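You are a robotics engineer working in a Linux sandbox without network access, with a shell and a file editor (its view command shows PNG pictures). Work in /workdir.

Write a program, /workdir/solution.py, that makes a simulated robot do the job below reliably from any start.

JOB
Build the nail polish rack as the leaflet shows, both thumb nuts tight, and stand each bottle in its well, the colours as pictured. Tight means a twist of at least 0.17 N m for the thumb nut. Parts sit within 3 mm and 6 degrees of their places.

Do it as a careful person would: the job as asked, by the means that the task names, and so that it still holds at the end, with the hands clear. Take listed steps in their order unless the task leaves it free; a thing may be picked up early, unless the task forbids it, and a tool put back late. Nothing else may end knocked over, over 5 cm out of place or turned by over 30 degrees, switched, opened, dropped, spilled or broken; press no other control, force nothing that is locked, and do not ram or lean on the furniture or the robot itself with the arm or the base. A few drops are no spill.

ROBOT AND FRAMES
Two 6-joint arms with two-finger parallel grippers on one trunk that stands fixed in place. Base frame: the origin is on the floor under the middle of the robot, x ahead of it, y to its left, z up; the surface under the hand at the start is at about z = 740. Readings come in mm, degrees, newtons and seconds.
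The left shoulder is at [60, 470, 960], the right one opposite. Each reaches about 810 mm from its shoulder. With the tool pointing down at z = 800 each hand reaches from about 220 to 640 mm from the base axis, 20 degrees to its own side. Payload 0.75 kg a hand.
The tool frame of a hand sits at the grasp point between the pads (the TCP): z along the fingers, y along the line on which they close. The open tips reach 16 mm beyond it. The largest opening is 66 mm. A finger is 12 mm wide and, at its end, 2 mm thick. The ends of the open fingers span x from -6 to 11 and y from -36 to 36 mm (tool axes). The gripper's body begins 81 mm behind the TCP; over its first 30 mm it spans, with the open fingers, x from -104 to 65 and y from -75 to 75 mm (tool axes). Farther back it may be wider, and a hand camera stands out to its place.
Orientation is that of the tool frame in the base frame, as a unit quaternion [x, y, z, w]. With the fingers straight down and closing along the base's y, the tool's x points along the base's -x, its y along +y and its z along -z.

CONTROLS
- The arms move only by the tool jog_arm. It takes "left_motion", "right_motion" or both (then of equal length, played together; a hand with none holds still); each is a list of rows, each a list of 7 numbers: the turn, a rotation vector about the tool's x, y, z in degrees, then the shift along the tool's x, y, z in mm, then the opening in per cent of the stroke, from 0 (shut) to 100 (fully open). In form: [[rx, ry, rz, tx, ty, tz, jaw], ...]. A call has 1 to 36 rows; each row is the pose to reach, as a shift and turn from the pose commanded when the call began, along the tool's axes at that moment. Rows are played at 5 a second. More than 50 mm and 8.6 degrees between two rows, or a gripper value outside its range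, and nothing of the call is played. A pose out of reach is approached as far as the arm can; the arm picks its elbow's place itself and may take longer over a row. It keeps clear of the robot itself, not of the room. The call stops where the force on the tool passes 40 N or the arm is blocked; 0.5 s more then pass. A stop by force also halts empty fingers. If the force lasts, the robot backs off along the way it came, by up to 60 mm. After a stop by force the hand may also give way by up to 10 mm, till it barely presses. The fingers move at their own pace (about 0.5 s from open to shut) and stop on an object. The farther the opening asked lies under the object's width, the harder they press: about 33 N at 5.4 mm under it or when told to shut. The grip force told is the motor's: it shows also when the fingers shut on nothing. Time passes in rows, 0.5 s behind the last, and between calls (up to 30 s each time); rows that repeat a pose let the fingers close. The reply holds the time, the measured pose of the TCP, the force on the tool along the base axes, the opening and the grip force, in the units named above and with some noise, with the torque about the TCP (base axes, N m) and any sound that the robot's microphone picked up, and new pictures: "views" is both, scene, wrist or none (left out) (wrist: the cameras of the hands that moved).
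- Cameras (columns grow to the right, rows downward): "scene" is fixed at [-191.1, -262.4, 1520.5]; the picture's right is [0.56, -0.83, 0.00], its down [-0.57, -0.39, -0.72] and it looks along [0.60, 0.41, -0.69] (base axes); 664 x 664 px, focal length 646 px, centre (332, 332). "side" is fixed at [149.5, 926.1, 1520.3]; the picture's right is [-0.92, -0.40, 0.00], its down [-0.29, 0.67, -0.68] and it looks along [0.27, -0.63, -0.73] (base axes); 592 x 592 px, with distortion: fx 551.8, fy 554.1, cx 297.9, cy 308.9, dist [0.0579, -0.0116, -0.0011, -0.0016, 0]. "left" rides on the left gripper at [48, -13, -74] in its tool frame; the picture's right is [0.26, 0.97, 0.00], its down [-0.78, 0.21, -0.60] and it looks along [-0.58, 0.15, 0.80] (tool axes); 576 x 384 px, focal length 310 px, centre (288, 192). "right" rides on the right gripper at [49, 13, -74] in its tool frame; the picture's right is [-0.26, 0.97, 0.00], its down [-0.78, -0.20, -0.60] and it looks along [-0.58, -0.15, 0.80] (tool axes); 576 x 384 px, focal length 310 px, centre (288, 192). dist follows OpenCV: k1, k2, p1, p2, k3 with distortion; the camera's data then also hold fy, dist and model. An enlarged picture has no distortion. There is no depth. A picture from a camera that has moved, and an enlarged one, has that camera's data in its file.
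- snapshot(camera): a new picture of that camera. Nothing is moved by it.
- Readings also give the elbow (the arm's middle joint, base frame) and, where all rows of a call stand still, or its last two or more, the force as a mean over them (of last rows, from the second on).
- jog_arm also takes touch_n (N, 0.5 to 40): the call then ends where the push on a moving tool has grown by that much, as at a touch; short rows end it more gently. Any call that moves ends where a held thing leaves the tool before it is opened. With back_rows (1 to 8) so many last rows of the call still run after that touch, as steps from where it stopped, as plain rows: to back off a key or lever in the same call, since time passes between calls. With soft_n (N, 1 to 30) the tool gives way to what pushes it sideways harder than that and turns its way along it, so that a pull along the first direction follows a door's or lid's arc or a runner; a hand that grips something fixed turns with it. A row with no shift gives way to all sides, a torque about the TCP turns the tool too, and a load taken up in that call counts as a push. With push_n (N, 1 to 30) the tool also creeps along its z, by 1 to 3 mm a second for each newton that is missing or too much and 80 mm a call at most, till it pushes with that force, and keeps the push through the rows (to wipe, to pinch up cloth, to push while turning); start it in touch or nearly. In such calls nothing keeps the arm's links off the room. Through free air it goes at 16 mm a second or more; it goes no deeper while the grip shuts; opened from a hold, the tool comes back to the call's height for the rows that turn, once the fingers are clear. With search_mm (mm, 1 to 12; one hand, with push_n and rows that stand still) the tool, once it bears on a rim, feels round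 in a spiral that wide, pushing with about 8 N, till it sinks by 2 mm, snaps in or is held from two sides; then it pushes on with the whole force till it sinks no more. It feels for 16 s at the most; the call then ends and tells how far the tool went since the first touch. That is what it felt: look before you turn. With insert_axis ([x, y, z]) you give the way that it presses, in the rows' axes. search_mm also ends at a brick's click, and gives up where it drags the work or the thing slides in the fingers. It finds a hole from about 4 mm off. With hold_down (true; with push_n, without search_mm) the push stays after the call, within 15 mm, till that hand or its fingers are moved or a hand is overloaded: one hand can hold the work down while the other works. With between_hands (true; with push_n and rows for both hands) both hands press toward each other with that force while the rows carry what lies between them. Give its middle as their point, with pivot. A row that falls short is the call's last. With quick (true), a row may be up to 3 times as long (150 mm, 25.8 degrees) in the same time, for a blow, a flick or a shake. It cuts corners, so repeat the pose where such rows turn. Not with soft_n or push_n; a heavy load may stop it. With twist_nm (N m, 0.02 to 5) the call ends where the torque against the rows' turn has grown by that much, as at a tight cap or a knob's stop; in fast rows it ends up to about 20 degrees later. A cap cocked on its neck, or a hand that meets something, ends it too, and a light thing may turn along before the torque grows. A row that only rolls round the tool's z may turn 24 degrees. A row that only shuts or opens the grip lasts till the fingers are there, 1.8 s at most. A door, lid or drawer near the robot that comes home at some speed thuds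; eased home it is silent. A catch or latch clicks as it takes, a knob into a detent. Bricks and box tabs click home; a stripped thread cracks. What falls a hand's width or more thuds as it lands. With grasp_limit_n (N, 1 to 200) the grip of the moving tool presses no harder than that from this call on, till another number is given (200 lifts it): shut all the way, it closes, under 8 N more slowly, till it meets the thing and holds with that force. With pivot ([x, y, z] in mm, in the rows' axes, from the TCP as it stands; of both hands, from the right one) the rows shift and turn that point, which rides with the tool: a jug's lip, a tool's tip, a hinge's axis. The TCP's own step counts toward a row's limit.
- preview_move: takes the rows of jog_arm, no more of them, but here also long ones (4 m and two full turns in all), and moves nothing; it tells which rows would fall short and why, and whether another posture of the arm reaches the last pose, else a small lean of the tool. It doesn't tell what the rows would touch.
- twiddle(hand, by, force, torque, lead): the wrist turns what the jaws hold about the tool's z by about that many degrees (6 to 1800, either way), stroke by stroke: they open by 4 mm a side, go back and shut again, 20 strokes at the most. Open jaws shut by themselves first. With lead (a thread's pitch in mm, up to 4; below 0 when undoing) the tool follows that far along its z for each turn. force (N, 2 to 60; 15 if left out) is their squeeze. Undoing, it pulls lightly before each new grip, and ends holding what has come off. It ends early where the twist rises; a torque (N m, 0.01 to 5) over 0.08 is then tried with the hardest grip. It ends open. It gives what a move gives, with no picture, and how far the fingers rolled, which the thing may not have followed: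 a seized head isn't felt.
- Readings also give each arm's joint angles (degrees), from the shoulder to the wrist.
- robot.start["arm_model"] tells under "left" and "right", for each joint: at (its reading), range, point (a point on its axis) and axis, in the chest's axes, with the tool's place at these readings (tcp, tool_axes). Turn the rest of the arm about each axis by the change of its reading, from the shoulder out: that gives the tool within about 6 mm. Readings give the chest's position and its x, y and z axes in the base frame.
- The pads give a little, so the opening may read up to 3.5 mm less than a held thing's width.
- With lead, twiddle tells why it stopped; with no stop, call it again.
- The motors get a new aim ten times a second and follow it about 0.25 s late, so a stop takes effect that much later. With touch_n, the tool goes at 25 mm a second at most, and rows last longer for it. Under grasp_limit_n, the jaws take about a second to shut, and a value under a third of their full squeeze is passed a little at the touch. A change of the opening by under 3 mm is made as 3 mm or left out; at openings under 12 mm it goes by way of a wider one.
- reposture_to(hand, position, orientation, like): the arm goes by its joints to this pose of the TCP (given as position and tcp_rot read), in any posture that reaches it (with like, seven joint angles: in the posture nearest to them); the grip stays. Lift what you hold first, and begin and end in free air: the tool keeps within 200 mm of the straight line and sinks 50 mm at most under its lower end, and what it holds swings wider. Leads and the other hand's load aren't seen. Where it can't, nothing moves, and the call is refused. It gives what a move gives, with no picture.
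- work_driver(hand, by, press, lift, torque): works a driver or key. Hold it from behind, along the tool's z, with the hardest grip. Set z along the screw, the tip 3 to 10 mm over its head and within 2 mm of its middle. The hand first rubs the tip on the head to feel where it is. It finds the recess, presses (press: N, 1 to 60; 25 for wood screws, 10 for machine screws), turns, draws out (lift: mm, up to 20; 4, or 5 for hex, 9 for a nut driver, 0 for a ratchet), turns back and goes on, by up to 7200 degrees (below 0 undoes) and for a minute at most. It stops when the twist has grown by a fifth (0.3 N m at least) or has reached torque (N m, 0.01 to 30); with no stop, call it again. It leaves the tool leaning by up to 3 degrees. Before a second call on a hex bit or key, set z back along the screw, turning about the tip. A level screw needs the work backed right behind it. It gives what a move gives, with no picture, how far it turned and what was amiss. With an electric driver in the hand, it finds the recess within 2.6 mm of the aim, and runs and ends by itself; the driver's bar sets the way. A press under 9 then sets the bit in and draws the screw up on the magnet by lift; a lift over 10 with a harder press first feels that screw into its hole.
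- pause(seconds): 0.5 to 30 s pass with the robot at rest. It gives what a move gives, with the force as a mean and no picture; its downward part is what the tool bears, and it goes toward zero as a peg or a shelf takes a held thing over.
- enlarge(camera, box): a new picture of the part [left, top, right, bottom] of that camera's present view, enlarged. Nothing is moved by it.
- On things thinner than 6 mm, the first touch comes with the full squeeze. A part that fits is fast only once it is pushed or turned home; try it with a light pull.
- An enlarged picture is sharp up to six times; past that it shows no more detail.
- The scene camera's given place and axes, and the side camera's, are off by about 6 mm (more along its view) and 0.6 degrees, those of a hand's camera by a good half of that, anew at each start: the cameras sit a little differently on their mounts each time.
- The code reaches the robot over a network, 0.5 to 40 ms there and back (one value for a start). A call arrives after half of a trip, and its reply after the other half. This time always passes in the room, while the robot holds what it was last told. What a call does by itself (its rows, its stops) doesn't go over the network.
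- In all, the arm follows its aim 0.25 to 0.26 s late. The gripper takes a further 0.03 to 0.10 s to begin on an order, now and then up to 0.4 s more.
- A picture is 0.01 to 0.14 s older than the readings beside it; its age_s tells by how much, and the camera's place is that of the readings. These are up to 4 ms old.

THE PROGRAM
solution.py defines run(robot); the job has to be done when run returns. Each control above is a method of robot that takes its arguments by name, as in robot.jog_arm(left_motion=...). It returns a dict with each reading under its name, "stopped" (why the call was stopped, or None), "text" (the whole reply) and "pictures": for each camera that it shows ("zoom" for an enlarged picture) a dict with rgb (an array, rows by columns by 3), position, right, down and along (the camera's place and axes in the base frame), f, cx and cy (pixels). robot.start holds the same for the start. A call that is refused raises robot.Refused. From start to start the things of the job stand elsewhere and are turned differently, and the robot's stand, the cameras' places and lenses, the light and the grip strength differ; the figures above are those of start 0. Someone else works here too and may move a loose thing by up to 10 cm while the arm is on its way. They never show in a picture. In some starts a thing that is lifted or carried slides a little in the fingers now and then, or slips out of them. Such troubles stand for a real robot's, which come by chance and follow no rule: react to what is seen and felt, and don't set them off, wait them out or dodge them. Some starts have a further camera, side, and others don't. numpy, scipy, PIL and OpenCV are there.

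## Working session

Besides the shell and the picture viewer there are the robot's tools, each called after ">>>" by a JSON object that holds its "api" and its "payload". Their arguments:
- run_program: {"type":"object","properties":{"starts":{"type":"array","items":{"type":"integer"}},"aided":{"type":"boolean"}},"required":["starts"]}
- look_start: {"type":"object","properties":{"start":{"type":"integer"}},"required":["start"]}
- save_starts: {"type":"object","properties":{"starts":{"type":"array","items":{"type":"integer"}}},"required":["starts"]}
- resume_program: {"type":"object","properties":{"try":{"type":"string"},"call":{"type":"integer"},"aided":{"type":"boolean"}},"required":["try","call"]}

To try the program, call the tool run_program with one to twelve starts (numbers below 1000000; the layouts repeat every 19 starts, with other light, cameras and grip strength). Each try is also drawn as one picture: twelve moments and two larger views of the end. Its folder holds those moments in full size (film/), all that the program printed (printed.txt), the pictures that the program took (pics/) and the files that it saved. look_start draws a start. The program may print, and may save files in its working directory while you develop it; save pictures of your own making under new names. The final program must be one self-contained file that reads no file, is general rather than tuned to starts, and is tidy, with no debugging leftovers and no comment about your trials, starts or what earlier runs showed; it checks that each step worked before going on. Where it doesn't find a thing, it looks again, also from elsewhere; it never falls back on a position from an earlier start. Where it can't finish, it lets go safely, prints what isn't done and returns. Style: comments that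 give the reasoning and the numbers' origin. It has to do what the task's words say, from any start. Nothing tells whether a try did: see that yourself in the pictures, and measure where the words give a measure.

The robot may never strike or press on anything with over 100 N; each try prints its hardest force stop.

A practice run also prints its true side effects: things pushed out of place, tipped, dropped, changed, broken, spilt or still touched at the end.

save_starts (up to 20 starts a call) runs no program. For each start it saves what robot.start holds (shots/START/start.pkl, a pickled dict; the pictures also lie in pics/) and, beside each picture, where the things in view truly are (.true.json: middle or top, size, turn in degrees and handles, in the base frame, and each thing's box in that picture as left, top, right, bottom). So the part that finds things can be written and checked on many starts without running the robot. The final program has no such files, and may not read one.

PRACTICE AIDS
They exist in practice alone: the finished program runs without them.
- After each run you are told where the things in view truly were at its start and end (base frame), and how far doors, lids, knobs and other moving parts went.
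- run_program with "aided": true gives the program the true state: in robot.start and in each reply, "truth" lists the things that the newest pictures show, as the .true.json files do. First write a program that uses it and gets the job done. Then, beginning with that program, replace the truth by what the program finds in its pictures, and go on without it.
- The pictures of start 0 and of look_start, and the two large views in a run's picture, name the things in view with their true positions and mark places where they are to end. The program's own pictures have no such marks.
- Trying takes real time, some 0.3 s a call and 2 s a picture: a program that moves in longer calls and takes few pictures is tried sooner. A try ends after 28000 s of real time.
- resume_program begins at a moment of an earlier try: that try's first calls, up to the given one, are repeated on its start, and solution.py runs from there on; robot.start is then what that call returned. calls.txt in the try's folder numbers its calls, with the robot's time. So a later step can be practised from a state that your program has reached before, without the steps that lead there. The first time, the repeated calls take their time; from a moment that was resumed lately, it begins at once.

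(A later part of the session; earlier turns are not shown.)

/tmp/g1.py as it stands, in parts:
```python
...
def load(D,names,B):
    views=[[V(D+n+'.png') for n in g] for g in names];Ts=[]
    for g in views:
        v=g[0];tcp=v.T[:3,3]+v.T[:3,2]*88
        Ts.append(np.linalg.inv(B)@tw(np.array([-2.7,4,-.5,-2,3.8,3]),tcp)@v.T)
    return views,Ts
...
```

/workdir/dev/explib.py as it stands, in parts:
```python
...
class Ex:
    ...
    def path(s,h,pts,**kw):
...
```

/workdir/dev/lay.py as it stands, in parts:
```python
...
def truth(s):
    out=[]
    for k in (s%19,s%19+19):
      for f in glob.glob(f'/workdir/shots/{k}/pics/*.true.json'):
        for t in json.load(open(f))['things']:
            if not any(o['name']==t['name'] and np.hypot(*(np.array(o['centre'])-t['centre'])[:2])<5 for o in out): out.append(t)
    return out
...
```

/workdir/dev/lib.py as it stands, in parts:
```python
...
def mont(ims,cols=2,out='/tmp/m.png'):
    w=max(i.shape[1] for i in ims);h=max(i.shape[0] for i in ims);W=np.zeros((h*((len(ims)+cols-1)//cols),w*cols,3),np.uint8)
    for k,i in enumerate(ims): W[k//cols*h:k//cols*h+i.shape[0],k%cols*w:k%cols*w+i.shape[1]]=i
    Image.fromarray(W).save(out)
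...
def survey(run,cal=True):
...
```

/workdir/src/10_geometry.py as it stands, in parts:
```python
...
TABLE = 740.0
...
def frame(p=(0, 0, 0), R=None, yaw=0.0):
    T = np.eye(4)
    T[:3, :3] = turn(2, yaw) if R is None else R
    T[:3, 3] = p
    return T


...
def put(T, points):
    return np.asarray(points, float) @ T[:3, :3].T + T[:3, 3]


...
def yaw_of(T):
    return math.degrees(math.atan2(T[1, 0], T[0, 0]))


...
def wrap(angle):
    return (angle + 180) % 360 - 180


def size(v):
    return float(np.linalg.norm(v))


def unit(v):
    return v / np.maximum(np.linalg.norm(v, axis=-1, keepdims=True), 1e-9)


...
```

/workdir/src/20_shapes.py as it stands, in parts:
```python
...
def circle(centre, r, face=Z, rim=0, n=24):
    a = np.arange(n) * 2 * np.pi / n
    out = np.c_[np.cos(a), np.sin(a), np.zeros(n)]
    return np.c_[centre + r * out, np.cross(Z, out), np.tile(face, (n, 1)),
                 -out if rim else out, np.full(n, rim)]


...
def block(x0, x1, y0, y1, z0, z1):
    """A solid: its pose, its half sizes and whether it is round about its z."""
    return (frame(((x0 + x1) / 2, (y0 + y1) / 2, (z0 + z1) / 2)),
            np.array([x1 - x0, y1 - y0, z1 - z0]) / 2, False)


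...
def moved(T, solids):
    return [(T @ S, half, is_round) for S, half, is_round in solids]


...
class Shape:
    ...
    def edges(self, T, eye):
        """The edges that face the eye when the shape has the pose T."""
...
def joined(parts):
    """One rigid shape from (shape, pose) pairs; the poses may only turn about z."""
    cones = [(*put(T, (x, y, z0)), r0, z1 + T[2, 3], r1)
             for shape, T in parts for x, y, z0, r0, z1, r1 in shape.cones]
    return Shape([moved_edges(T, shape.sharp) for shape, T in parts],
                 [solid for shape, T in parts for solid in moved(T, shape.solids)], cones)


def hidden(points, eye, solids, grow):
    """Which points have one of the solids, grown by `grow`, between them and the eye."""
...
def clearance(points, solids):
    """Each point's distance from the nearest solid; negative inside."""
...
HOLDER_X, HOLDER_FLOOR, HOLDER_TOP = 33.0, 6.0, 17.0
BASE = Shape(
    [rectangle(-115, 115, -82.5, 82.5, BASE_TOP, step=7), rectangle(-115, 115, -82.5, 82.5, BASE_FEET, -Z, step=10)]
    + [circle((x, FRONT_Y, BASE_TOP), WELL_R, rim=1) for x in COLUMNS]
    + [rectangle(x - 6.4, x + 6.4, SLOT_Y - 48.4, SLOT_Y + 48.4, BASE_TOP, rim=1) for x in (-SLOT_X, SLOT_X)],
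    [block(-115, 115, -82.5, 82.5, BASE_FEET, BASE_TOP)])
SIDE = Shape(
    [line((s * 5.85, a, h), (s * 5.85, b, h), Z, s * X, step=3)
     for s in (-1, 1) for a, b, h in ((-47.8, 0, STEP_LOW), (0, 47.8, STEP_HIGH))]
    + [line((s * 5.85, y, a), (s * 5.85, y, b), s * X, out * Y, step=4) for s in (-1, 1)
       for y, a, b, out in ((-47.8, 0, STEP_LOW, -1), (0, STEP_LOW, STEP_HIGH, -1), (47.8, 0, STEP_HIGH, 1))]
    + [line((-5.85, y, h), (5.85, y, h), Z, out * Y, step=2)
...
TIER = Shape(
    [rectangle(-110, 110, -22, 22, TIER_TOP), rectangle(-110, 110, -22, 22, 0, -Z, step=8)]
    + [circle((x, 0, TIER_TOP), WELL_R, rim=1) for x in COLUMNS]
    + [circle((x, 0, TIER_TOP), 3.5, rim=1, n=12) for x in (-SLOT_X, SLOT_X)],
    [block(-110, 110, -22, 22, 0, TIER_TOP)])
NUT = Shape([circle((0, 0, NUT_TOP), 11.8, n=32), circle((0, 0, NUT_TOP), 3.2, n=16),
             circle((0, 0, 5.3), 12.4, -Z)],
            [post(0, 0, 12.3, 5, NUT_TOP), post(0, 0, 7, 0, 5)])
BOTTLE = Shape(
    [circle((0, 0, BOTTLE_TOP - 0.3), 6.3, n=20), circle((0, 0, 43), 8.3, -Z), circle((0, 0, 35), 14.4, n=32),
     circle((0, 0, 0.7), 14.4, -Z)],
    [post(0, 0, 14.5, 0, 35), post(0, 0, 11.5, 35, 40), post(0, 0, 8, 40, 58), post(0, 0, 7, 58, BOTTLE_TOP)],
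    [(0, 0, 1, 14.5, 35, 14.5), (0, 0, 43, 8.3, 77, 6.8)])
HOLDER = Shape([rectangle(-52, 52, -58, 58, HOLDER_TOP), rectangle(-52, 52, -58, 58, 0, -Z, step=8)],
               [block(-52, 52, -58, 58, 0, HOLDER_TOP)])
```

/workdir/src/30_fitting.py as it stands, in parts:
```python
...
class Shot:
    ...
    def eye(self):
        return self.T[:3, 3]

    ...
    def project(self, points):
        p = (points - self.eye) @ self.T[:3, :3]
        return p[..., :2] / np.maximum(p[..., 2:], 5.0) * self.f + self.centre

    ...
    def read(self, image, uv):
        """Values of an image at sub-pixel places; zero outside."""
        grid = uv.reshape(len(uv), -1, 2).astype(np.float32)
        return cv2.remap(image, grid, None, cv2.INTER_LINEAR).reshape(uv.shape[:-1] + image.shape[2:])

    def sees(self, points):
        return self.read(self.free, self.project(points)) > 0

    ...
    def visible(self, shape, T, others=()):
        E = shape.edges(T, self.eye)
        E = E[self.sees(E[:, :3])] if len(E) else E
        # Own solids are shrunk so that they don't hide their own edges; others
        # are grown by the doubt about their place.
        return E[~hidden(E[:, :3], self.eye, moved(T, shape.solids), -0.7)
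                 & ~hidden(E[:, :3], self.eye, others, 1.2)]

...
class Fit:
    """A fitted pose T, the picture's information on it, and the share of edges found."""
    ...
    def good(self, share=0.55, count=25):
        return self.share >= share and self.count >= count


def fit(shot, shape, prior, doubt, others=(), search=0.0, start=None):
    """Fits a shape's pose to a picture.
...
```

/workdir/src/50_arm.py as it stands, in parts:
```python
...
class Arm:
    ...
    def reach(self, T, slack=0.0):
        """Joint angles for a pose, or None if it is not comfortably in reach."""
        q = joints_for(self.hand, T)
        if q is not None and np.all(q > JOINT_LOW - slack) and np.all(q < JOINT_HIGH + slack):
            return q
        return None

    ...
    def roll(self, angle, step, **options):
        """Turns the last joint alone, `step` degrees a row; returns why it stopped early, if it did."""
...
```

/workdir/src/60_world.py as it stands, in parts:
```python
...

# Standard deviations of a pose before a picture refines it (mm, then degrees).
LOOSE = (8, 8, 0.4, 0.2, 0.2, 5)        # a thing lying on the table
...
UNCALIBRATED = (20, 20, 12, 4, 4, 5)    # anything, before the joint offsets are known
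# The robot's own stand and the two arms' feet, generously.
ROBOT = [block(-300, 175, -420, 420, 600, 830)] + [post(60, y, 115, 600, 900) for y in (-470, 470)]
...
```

```bash
cd /workdir; cat > src/40_find.py <<'EOF'


# ---------------------------------------------------------- finding things

# Standard deviations of a pose before a picture refines it (mm, then degrees).
LOOSE = (8, 8, 0.4, 0.2, 0.2, 5)        # a thing lying on the table
KNOWN = (2, 2, 1.2, 0.4, 0.4, 1)        # one that has just been measured
UNCALIBRATED = (20, 20, 12, 4, 4, 5)    # anything, before the joint offsets are known

# Maps of the table cover all that the arms can reach.
CELL = 2.5
GRID = np.stack(np.meshgrid(np.arange(150, 870, CELL), np.arange(-680, 860, CELL), indexing='ij'), -1)

# Each polish's tones as the hand cameras see them: red over green, blue over green, brightest.
POLISH = {'blue': (-0.22, 0.48, -0.33), 'purple': (0.25, 0.5, -0.38), 'black': (0, 0, -1.0),
          'orange': (0.56, -0.36, -0.15), 'yellow': (0.11, -0.8, -0.15), 'green': (-0.48, -0.31, -0.5),
          'red': (0.68, 0.03, -0.35), 'pink': (0.37, 0.17, -0.13), 'white': (0, 0, -0.15)}


def wooden(shot):
    r, g, b = cv2.split(shot.tones)
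    return np.clip((g - b - 0.15) / 0.2, 0, 1) * np.clip(2 - np.abs(r - g - 0.24) / 0.09, 0, 1)


def dark(shot):
    return np.clip((-0.35 - shot.tones.max(2)) / 0.3, 0, 1) * (1 - wooden(shot))


def busy(shot):
    """How much the picture changes at each pixel; this shows even a white bottle on the grey table."""
    slopes = [cv2.Sobel(shot.tones, cv2.CV_32F, *d, scale=1 / 8) for d in ((1, 0), (0, 1))]
    change = np.sqrt((slopes[0] ** 2 + slopes[1] ** 2).max(2))
    return np.clip((change - 0.008) / 0.02, 0, 1) * cv2.erode(shot.free, np.ones((7, 7)))


def brightness(shot):
    return shot.tones[..., 1].copy()


def from_above(shots, likeness, z):
    """A map of what the steepest views see at the height z, and where any view sees it."""
    points, total, weights = np.dstack([GRID, np.full(GRID.shape[:2], z)]), 0, 0
    for shot in shots:
        uv = shot.project(points)
        weight = shot.read(shot.free, uv) * unit(shot.eye - points)[..., 2] ** 8
        total, weights = total + weight * shot.read(likeness(shot), uv), weights + weight
    return (total / (weights + 1e-5)).astype(np.float32), weights > 1e-4


def distances(solids, z, cells=GRID):
    """A map of the distance from the solids at the height z."""
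    points = np.dstack([cells, np.full(cells.shape[:2], z)])
    return clearance(points.reshape(-1, 3), solids).reshape(cells.shape[:2])


def guesses(shots, shape, rest, likeness, allowed):
    """Poses, best first, where a map shows the likeness inside the shape's outline and none around it.

    `rest` is the way that the shape lies on a floor at the origin.
    """
    solids = moved(rest, shape.solids)
    z, is_round = solids[0][0][2, 3], shape in (NUT, BOTTLE) and abs(rest[2, 2]) > 0.99
    seen = from_above(shots, likeness, TABLE + (2 if shape is BOTTLE and is_round else 1) * z)[0]
    s = np.arange(-1, 1.001, 1 / math.ceil(max(size(half[:2]) + 24 for _, half, _ in solids) / CELL))
    cells = np.stack(np.meshgrid(s, s, indexing='ij'), -1) * CELL * (len(s) - 1) / 2
    yaws, scores = [0] if is_round else range(0, 180 if shape in (BASE, TIER, HOLDER) else 360, 6), []
    for yaw in yaws:
        d = distances(moved(frame(yaw=yaw), solids), z, cells)
        inside, around = d < 0, (d > 4) & (d < 16)
        scores.append(cv2.filter2D(seen, -1, inside / inside.sum() - around / around.sum()))
    score, which = np.max(scores, 0) * allowed, np.argmax(scores, 0)
    peaks = np.argwhere((score > 0.12) & (score == cv2.dilate(score, np.ones((13, 13)))))
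    return [frame((*GRID[i, j], TABLE), yaw=yaws[which[i, j]]) @ rest
            for i, j in sorted(peaks, key=lambda peak: -score[tuple(peak)])]


def best_views(shots, shape, T, others, n=3):
    """The pictures that show most of a shape, and largest."""
    shown = [len(shot.visible(shape, T, others)) / max(1, len(shape.edges(T, shot.eye))) for shot in shots]
    order = np.argsort([-part ** 2 / size(shot.eye - T[:3, 3]) for part, shot in zip(shown, shots)])[:n]
    return [shots[k] for k in order if shown[k] > max(0.3, 0.6 * shown[order[0]])]


def confirm(shots, shape, T, others, doubt=LOOSE, search=14):
    """Fits a guess in its best view, and takes the share of edges found in the next views too."""
    views = best_views(shots, shape, T, others)
    if not views:
        return Fit(T)
    first = fit(views[0], shape, T, doubt, others, search)
    first = fit(views[0], shape, first.T, doubt, others)
    if not first.good(0.45, 15):
        return Fit(T)
    near = doubt if doubt is UNCALIBRATED else KNOWN
    fits = [first] + [fit(view, shape, first.T, near, others, 2 * near[0]) for view in views[1:]]
    return Fit(first.T, first.info, np.mean([f.share for f in fits]), sum(f.count for f in fits))


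def polish_seen(shots, T, others):
    """The tones of the bottle at T, from the half of its body that mirrors the least light."""
    body = put(T, np.vstack([circle((0, 0, z), r, n=16)[:, :3]
                             for z, r in ((40.3, 10), (38.5, 12.2), (30, 14.7), (20, 14.7), (10, 14.7))]))
    samples = []
    for shot in best_views(shots, BOTTLE, T, others):
        unseen = hidden(body, shot.eye, moved(T, BOTTLE.solids), -0.3) | hidden(body, shot.eye, others, 2)
        seen = body[~unseen & shot.sees(body)]
        samples += list(shot.read(shot.tones, shot.project(seen))) if len(seen) else []
    if len(samples) < 6:
        return np.full(3, np.nan)
    tones = np.array(samples)
    r, g, b = np.median(tones[tones.min(1) <= np.median(tones.min(1))], 0)
    return np.array([r - g, b - g, max(r, g, b)])


def best_line(image, xs, ys, half_length):
    """The pose of the line across the table along which a map is largest, with its x pointing away."""
    best = -np.inf, None
    middle, n = GRID[len(GRID) // 2, GRID.shape[1] // 2], round(half_length / CELL)
    for yaw in np.arange(-18, 18.1, 0.75):
        T = frame((*middle, 0), yaw=yaw)
        places = put(T, np.dstack([GRID - middle, 0 * GRID[..., 0]]))[..., :2]
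        index = ((places - GRID[0, 0]) / CELL).astype(np.float32)
        score = cv2.blur(cv2.remap(image, index[..., 1], index[..., 0], cv2.INTER_LINEAR), (2 * n + 1, 1))
        score[(places[..., 0] < xs[0]) | (places[..., 0] > xs[1])
              | (places[..., 1] < ys[0]) | (places[..., 1] > ys[1])] = -np.inf
        if score.max() > best[0]:
            best = score.max(), frame((*places[np.unravel_index(score.argmax(), score.shape)], TABLE), yaw=yaw)
    return best[1]


def table_edge_and_leaflet(shots, solids):
    """The table's near edge, where the picture gets lighter for good, and the leaflet's foot,
    a thin shadow under its white margin."""
    light, seen = from_above(shots, brightness, TABLE)
    usable = cv2.erode((seen & (distances(solids, TABLE + 8) > 12)).astype(np.uint8), np.ones((7, 1)))
    rise = np.clip(np.roll(light, -2, 0) - np.roll(light, 1, 0), -0.15, 0.15) * usable
    nearest = min(T[0, 3] for T, _, _ in solids)
    return best_line(rise, (150, nearest), (-50, 150), 500), best_line(rise, (nearest + 150, 870), (-300, 400), 210)
EOF
python3 - <<'EOF'
p='/workdir/src/60_world.py';s=open(p).read()
a=s.index('# Standard deviations of a pose');b=s.index("# The robot's own stand")
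s=s[:a]+s[b:];open(p,'w').write(s)
EOF
cat > /tmp/a.py <<'EOF'
exec(open('dev/lib.py').read());sys.path.insert(0,'dev');from lay import truth
import time
LOADED=joined([(HOLDER,np.eye(4))]+[(SIDE,frame((x,0,HOLDER_FLOOR))) for x in(-HOLDER_X,HOLDER_X)])
ims=[]
for r in (41,42,45,46,50,52):
    t0=time.time();tr=truth(r)
    def err(T,n):
        t=min((t for t in tr if n in t['name']),key=lambda t:size(T[:2,3]-t['centre'][:2]));return t['name'][:6],(T[:2,3]-t['centre'][:2]).round(),round(wrap(yaw_of(T)-t['yaw']))
    sh,D=survey(f'025_start{r}',False);sv=[s for s in sh if s.tag=='survey'];ok=np.ones(GRID.shape[:2],np.float32)
    g=guesses(sv,BASE,np.eye(4),wooden,ok)[0]
    fs=[confirm(sv,BASE,g@frame(yaw=a),(),UNCALIBRATED,30) for a in(0,180)];print(r,[(round(f.share,2),f.count,err(f.T,'base')) for f in fs])
    sh,D=survey(f'025_start{r}');sv=[s for s in sh if s.tag=='survey'];sol=moved(D['base'],BASE.solids)
    for g in guesses(sv,HOLDER,np.eye(4),dark,ok*(GRID[...,0]>220))[:1]:
        fs=[confirm(sh,LOADED,g@frame(yaw=a),sol) for a in(0,90,180,270)];print('  H',[(round(f.share,2),f.count) for f in fs],end='');f=max(fs,key=lambda f:f.share);print(err(f.T@frame((33,0,0)),'side'));sol+=moved(f.T,LOADED.solids)
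    new=[]
    for g in guesses(sv,TIER,np.eye(4),wooden,distances(sol,TABLE+8)>20)[:3]:
        f=confirm(sh,TIER,g,sol);print('  T',round(f.share,2),f.count,err(f.T,'tier'),end='')
        if f.good(.7): new+=moved(f.T,TIER.solids)
    sol+=new;e,l=table_edge_and_leaflet(sv,sol);print('\n  edge',e[:2,3],yaw_of(e),'leaflet',l[:2,3],yaw_of(l),round(time.time()-t0))
    ok=(distances(sol,TABLE+8)>12)&(GRID[...,0]>e[0,3]+5)&(distances([block(-5,400,-260,260,-9,99)and moved(l,[block(-5,400,-260,260,-9,99)])[0]],TABLE+8)>0)
    for S,n in((BOTTLE,'polish'),(NUT,'nut')):
        G=guesses(sv,S,np.eye(4),busy,ok);o=[]
        for g in G[:22]:
            f=confirm(sh,S,g,sol)
            if f.share>0: o.append(f"{err(f.T,n)[0][:3] if size(err(f.T,n)[1])<14 else '-'}:{f.share:.2f}/{f.count}"+(f"{polish_seen(sh,f.T,sol)}" if S is BOTTLE and f.share>.7 and r<46 else ''))
            else: o.append('.')
        print('  ',len(G),*o,round(time.time()-t0))
    ims.append((np.dstack([from_above(sv,f,770)[0] for f in(wooden,busy,dark)])[::-1,::-1]*255).astype(np.uint8))
mont(ims,2)
EOF
time python3 /tmp/a.py
```

```text
41 [(np.float64(0.99), 752, ('rack b', array([19., -8.]), -3)), (np.float64(0.6), 453, ('rack b', array([19., -8.]), 177))]
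  H [(0.0, 0), (0.0, 0), (0.0, 0), (0.0, 0)]('steppe', array([ 239., -884.]), 83)
  T 0.91 609 ('rack t', array([ 4., -4.]), 0)  T 0.91 557 ('rack t', array([ 5., -2.]), 180)  T 0.0 0 ('rack t', array([ -166., -1093.]), -174)
  edge [252.5  77.5] 0.0 leaflet [734.81 128.29] -3.0000000000000004 5
   113 . . . red:0.85/69[ 0.79  0.06 -0.43] . . . . . . . . gre:0.79/266[-0.52 -0.35 -0.57] . . blu:0.78/261[-0.28  0.53 -0.37] pin:0.89/298[ 0.32  0.1  -0.25] . yel:0.55/182 . pur:0.85/284[ 0.31  0.59 -0.51] . 7
   138 . . -:0.36/40 . thu:0.83/142 thu:0.89/157 -:0.61/70 . . . . . . -:0.56/100 . . . . . . -:0.51/90 . 8
42 [(np.float64(0.62), 376, ('rack b', array([-17.,   8.]), 178)), (np.float64(0.98), 597, ('rack b', array([-15.,   7.]), -2))]
  H [(0.0, 0), (0.0, 0), (0.0, 0), (0.0, 0)]('steppe', array([  68., -847.]), 103)
  T 0.93 607 ('rack t', array([11., -5.]), 179)  T 0.72 472 ('rack t', array([ 6., -6.]), 179)  T 0.0 0 ('rack t', array([  -67., -1074.]), -178)
  edge [220.   0.] 0.0 leaflet [706.66 122.2 ] -10.5 5
   117 . . . . . . . ora:0.81/273[ 0.58 -0.49 -0.18] pur:0.82/92[ 0.33  0.62 -0.34] . . . -:0.47/52 . . . . . red:0.83/228[ 0.85  0.04 -0.3 ] gre:0.78/261[-0.57 -0.38 -0.6 ] . . 7
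   136 . . thu:0.80/124 . . . thu:0.97/67 . . . . . . . thu:0.66/60 . . . -:0.35/62 -:0.59/34 . . 8
45 [(np.float64(0.99), 719, ('rack b', array([ 18., -19.]), 0)), (np.float64(0.61), 440, ('rack b', array([ 18., -19.]), 180))]
  H [(0.0, 0), (0.0, 0), (0.0, 0), (0.0, 0)]('steppe', array([ 1., 32.]), -179)
  T 0.99 562 ('rack t', array([-4.,  7.]), 0)  T 1.0 573 ('rack t', array([-4.,  6.]), 0)  T 0.0 0 ('rack t', array([-30., -66.]), 3)
  edge [247.5  75. ] 0.0 leaflet [718.46 -39.59] 1.5000000000000002 5
   120 . . . . bla:0.74/248[ 0.01 -0.   -1.21] pur:0.82/275[ 0.3   0.57 -0.44] . . . ora:0.85/284[ 0.56 -0.37 -0.15] gre:0.79/263[-0.49 -0.35 -0.57] . yel:0.85/284[ 0.1  -0.77 -0.12] blu:0.87/292[-0.23  0.4  -0.42] pin:0.89/265[ 0.39  0.14 -0.13] . . . red:0.80/268[ 0.84  0.05 -0.4 ] . whi:0.82/271[ 0.01 -0.02 -0.23] . 8
   126 thu:0.95/170 thu:0.91/162 -:0.31/53 thu:0.91/163 . . -:0.44/78 . . . -:0.41/72 -:0.56/81 . . . . . . -:0.50/89 . . . 9
46 [(np.float64(0.62), 487, ('rack b', array([ -2., -13.]), -180)), (np.float64(0.98), 711, ('rack b', array([ -2., -13.]), 0))]
  H [(0.0, 0), (0.0, 0), (0.0, 0), (0.0, 0)]('steppe', array([-24., 446.]), 88)
  T 0.98 687 ('rack t', array([-4.,  3.]), 1)  T 0.95 669 ('rack t', array([-4.,  4.]), -180)  T 0.0 0 ('rack t', array([  164., -1094.]), -16)
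  edge [247.5  90. ] 0.0 leaflet [755.56 124.37] 4.5 4
   122 . -:0.36/98 . . . gre:0.88/288 . . . bla:0.84/280 . blu:0.82/273 ora:0.89/291 . . . red:0.86/262 . . . . . 7
   131 thu:0.90/148 . . thu:0.89/147 . . -:0.47/84 . . . -:0.24/42 -:0.34/60 . . . . -:0.35/63 -:0.47/83 -:0.34/32 -:0.53/91 . -:0.47/79 8
50 [(0.0, 0, ('rack b', array([ 6., -2.]), -179)), (np.float64(0.98), 681, ('rack b', array([-10., -19.]), -1))]
  H [(0.0, 0), (0.0, 0), (np.float64(0.87), 996), (0.0, 0)]('steppe', array([-4.,  4.]), 1)
  T 0.98 578 ('rack t', array([-5.,  2.]), 1)  T 0.97 541 ('rack t', array([-6.,  3.]), 1)  T 0.0 0 ('rack t', array([-131.,   -6.]), -6)
  edge [222.59  98.76] -0.7500000000000001 leaflet [623.38  57.96] 1.5000000000000002 4
   132 -:0.31/103 . yel:0.82/185 . . -:0.27/58 . . gre:0.78/257 . -:0.52/53 . blu:0.79/237 . pin:0.87/292 . . . whi:0.77/229 . . . 6
   146 . . . thu:0.85/151 . thu:0.88/154 . -:0.53/42 . thu:0.88/155 . thu:0.86/153 . . . . . -:0.49/28 . -:0.49/80 . . 8
52 [(np.float64(0.98), 597, ('rack b', array([-11.,   5.]), 3)), (np.float64(0.64), 389, ('rack b', array([-11.,   5.]), -177))]
  H [(0.0, 0), (np.float64(0.52), 532), (0.0, 0), (np.float64(0.86), 968)]('steppe', array([-5.,  8.]), 0)
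  T 0.99 594 ('rack t', array([-4.,  5.]), -179)  T 0.98 635 ('rack t', array([-7.,  8.]), 1)  T 0.0 0 ('rack t', array([ 232., -172.]), 160)
  edge [244.83 101.53] 0.7500000000000001 leaflet [740.84  60.48] -9.749999999999998 4
   107 . . . . pur:0.81/179 . pin:0.86/285 bla:0.74/235 . yel:0.89/251 . red:0.85/239 . . . whi:0.80/268 . . ora:0.83/272 blu:0.83/278 gre:0.79/249 . 6
   127 . thu:0.92/163 thu:0.93/165 . -:0.52/25 -:0.44/71 -:0.40/62 -:0.58/101 -:0.46/79 . . -:0.46/53 . . . -:0.51/89 . . -:0.55/96 -:0.49/86 . -:0.50/88 8
real	0m53.462s
user	0m58.990s
sys	0m0.874s
```

View /tmp/m.png

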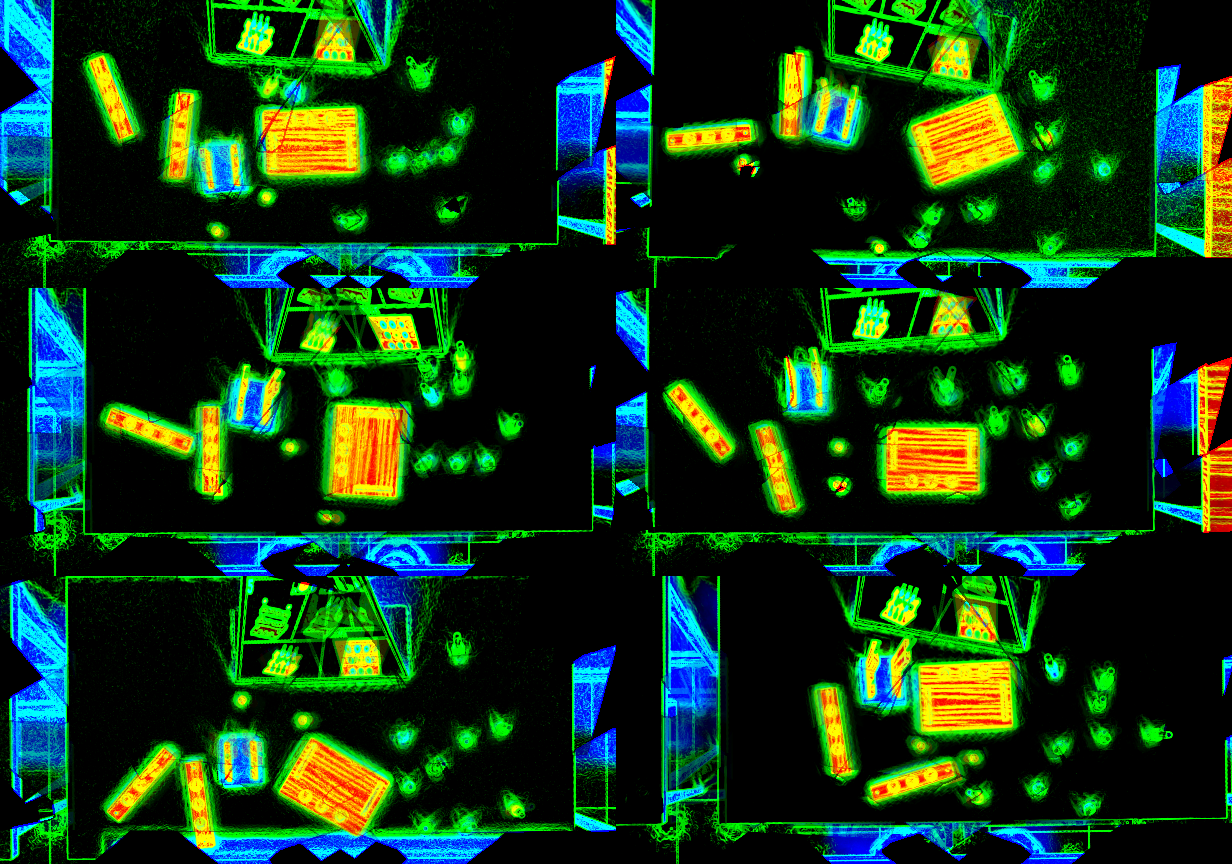

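```bash
cd /workdir; grep -v "fit\|cal " runs/013_start0/printed.txt | cut -c1-220 | tail -32; grep -v "^   fit" runs/020_start0/printed.txt | cut -c1-200 | head -24; tail -32 runs/022_start0/printed.txt | cut -c1-160 | head -30
```

```text
skip
STATE s 91
real 88 sim None calls 35
hover [ 0.98 -1.64 21.43 -0.36 -0.21 -0.03] [21.1, 21.8] [0.2, 1.9, -1.0] 43.6 268
land [-0.42  1.62  6.9   1.13  0.32 -0.03] [7.4, 6.4] [-3.3, 4.4, -0.4] 43.6 273
home [ 1.33 -0.88 -0.51  0.03 -0.11 -0.06] [-0.7, -0.3] [-2.3, 3.3, 12.3] 43.6 274
opening 43.6 [ 0.95 -0.92 -1.06 -0.27 -0.66  0.27]
hover [-0.17 -0.38 30.97 -0.59 -0.15  0.08] [31.2, 30.7] [1.0, -1.6, -0.7] 43.6 301
land [-0.58  1.09 20.22  0.46 -0.04 -0.17] [20.3, 20.1] [0.2, 0.2, 0.5] 43.6 305
home [ 1.02  0.03 -0.64  0.19 -0.07  0.01] [-0.5, -0.8] [-1.4, 0.5, 15.0] 43.6 308
   TRUE rack tier [347.0, 18.0, 801.0] 6.0 0 [792.0, 810.0]
   TRUE rack tier [341.0, 65.0, 847.0] -174.0 0 [838.0, 856.0]
STATE s0 151
opening 23.8 [-0.06  0.59 -0.52  0.07  0.12 -0.03]
[-0.4  -0.03 19.53]
STATE s 160
hover [ 0.58 -0.84 14.09  0.5   0.14 -0.01] [14.8, 13.3] [0.1, -4.5, -0.4] 23.8 342
land [0.58 0.54 6.11 1.39 0.39 0.01] [8.2, 4.0] [-1.6, 3.5, 1.0] 23.8 344
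   TRUE thumb nut [247.0, 55.0, 869.0] -39.0 0 [862.0, 875.0]
   TRUE thumb nut [350.0, 159.0, 746.0] 74.0 0 [740.0, 753.0]
STATE s2 169
None 360.0 4
tw [0.19 0.15 8.93 1.85 0.6  1.24] [11.8, 6.1] [0.3, -0.2, 0.3] 58.3 380
   TRUE rack base [346.0, 21.0, 751.0] 6.0 0 [740.0, 762.0]
   TRUE thumb nut [247.0, 55.0, 867.0] -36.0 0 [861.0, 874.0]
   TRUE thumb nut [350.0, 159.0, 746.0] 74.0 0 [740.0, 753.0]
None 1050.0 7
re [-0.4  0.1  3.6] 150.0 0.0 34.4 356 [] 
stroke [ 0.8 -1.3  3.7] -149.0 0.02 23.2 364 [(7.0, 740.0, 0), (-138.0, 861.0, 1)] 
re [-0.2 -0.5  4.1] 149.0 -0.03 34.2 370 [] 
stroke [0.5 0.1 4.2] -150.0 0.0 23.2 376 [(7.0, 740.0, 0), (-78.0, 861.0, 0)] 
re [0.1 0.3 4.5] 149.0 -0.01 34.2 380 [] 
stroke [ 0.6 -0.2  4.9] -149.0 0.03 23.2 389 [(7.0, 740.0, 0), (-17.0, 860.0, 0)] 
re [ 0.4 -0.1  5.2] 150.0 -0.05 34.4 394 [] 
stroke [ 0.5 -0.1  5.4] -149.0 0.06 23.2 401 [(7.0, 740.0, 0), (43.0, 859.0, 0)] 
re [0.4 0.3 5.4] 150.0 -0.06 34.4 406 [] 
stroke [ 0.6 -0.   5.6] -149.0 0.01 23.2 414 [(7.0, 740.0, 0), (104.0, 858.0, 0)] 
re [0.3 0.2 4.1] 150.0 0.01 34.4 420 [] 
stroke [0.5 0.4 3.6] -150.0 0.03 23.2 425 [(7.0, 740.0, 0), (164.0, 857.0, 0)] 
re [0.4 0.6 3.3] 150.0 0.0 34.4 429 [] 
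stroke [0.6 0.6 3.1] -70.0 -0.13 23.2 434 [(7.0, 740.0, 0), (-58.0, 856.0, 0)] 
stopped in row 14 (left hand): the torque grew by the amount asked; the commanded pose is now the measured one
re [ 0.4 -0.1  3.5] 40.0 -0.05 34.2 438 [] 
creep [ 0.8 -0.5  3.5] 36.0 0.16 23.8 441 [(7.0, 740.0, 0), (-62.0, 856.0, 0)] 
creep [ 0.7 -0.6  3.5] 31.0 0.22 23.8 442 [(7.0, 740.0, 0), (-67.0, 856.0, 0)] 
creep [ 1.1 -0.7  3.5] 26.0 0.18 23.8 443 [(7.0, 740.0, 0), (-67.0, 856.0, 0)] 
creep [ 1.1 -0.7  3.7] 21.0 0.11 23.6 444 [(7.0, 740.0, 0), (-67.0, 856.0, 0)] 
creep [ 1.4 -1.1  3.8] 16.0 0.1 23.4 446 [(7.0, 740.0, 0), (-68.0, 856.0, 0)] 
creep [ 1.1 -1.2  3.8] 11.0 0.22 23.2 447 [(7.0, 740.0, 0), (-69.0, 856.0, 0)] 
creep [ 1.1 -1.2  3.8] 6.0 0.32 23.2 448 [(7.0, 740.0, 0), (-72.0, 856.0, 0)] 
creep [ 1.  -1.3  3.9] 1.0 0.4 23.4 449 [(6.0, 740.0, 0), (-76.0, 856.0, 0)] 
creep [ 1.1 -1.5  4.2] -3.0 0.38 23.6 450 [(6.0, 740.0, 0), (-78.0, 856.0, 0)] 
creep [ 0.9 -1.7  4.2] -9.0 0.29 23.8 451 [(6.0, 740.0, 0), (-79.0, 856.0, 0)] 
creep [ 0.7 -1.8  4.3] -14.0 0.22 23.8 453 [(6.0, 740.0, 0), (-79.0, 856.0, 0)] 
creep [ 0.4 -1.8  4.2] -19.0 0.18 23.8 454 [(6.0, 740.0, 0), (-79.0, 856.0, 0)] 
creep [ 0.1 -1.9  4.2] -25.0 0.15 23.4 455 [(6.0, 740.0, 0), (-79.0, 856.0, 0)] 
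creep [-0.1 -2.   4.3] -29.0 0.26 23.2 456 [(6.0, 740.0, 0), (-79.0, 856.0, 0)] 
```

```bash
cd /workdir; cat runs/013_start0/printed.txt | cut -c1-220 | tail -32; tail -40 runs/014_start0/printed.txt | cut -c1-200 | head -5; grep -n "(2.2\|(-1.2\|(-0.3\|(0, \|(0.4" runs/01[0-4]*/printed.txt | cut -c1-220 | head -12; python3 - <<'EOF'
import pickle
log=pickle.load(open('/workdir/runs/022_start0/log.pkl','rb'))
for n,a,d,_ in log:
    if d.get('stopped'): print({k:v for k,v in d.items() if k not in('truth','pics','text')});break
EOF
```

```text
skip
STATE s 91
real 88 sim None calls 35
   pic 17
ERR (2.2, 0)
hover [ 1.91  0.14 19.96  0.01 -0.08  0.07] [-0.3, 1.5, 0.0] 351
down [ 2.85 -0.98 15.58 -0.25 -0.27  0.09] [0.2, -0.3, 2.1] 353
stopped in row 3 (left hand): it sank and bears again, or is held from two sides; the commanded pose is now the measured one d in row 3 (left hand): it sank and bears again, or is held from two sides;
runs/011_start0/printed.txt:20:(2.2, 3, -3.5, 4, 6) [ 0.67 -0.82  3.11 -0.41 -0.13 -0.23] [ 2.57 -4.05 15.44] [-4.0, 4.4, -0.3]
runs/011_start0/printed.txt:21:(-1.2, -1.2, -5, 4, 6) [ 1.11 -0.43  2.11 -0.02 -0.19 -0.22] [-0.22  0.97 13.1 ] [5.6, -4.8, -1.9]
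runs/011_start0/printed.txt:22:(-0.3, -1.2, -6, 4, 0) [ 0.08 -0.    2.51 -0.18 -0.42 -0.09] [-0.07  1.3  12.38] [-4.6, 4.3, -0.3]
runs/011_start0/printed.txt:23:(0, -0.8, -8, 0, 0) [-0.29  0.44  3.64 -0.24 -0.16  0.07] [-0.51  1.33 11.5 ] [-4.8, 5.6, -0.9]
runs/011_start0/printed.txt:24:(0.4, 0.4, -20, 0, 0) [ 0.31  0.58  8.31 -0.37 -0.16  0.01] [0.53 0.04 4.11] [-6.4, 10.4, 6.8]
runs/011_start0/printed.txt:44:(2.2, 3, -3.5, 4, 6) [-0.15 -1.35  2.6  -0.07  0.08 -0.08] [ 1.44 -4.01 15.06] [-1.3, -1.1, 7.4]
runs/011_start0/printed.txt:45:(-1.2, -1.2, -5, 4, 6) [ 1.13 -1.99  2.68 -0.39 -0.23 -0.07] [-0.43 -1.04 13.49] [2.8, -7.6, -1.4]
runs/011_start0/printed.txt:46:(-0.3, -1.2, -6, 4, 0) [ 0.01 -1.97  2.56 -0.58 -0.18 -0.14] [-0.7  -1.11 12.27] [-1.5, 2.0, 0.5]
runs/011_start0/printed.txt:47:(0, -0.8, -8, 0, 0) [ 0.17 -0.99  1.37 -0.41  0.07 -0.04] [-0.46 -0.29  9.16] [-1.6, 3.4, -0.1]
runs/011_start0/printed.txt:48:(0.4, 0.4, -20, 0, 0) [ 0.48 -0.67  8.39 -0.43 -0.06 -0.01] [ 0.43 -1.28  4.16] [-2.6, 5.7, 14.5]
runs/014_start0/printed.txt:19:ERR (0, 0)
runs/014_start0/printed.txt:27:ERR (2.2, 0)
{'stopped': 'stopped in row 14 (left hand): the torque grew by the amount asked; the commanded pose is now the measured one', 'time': 433.8, 'left_position': [247.0, 51.7, 873.9], 'left_tcp_rot': [0.926, 0.378, 0.013, 0.006], 'left_contact_force': [-0.7, -1.9, 0.3], 'left_ft_torque': [0.05, -0.01, -0.13], 'left_opening': 23.2, 'left_gripper_force': 32.6, 'left_joint angles': [66.6, 26.0, 0.0, 89.6, -1.7, 63.6, -68.3], 'left_elbow': [133.2, 300.1, 1202.8], 'right_position': [328.8, -540.3, 1034.9], 'right_tcp_rot': [0.13, 0.991, -0.002, 0.007], 'right_contact_force': [-0.3, -0.6, 0.2], 'right_ft_torque': [-0.01, -0.02, -0.01], 'right_opening': 66.1, 'right_gripper_force': 0.1, 'right_joint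 angles': [-14.6, -15.6, 0.0, 111.5, -0.1, 83.4, 0.3], 'right_elbow': [37.1, -463.9, 1265.0], "left joints allow a turn about the tool's z of": [100.0, -240.0], 'chest position': [-0.2, 0.1, 959.9], 'chest axes': [[1.0, 0.0, 0.0], [0.0, 1.0, 0.0], [0.0, 0.0, 1.0]], 'stopped in row 14 (left hand)': 'the torque grew by the amount asked; the commanded pose is now the measured one'}
```

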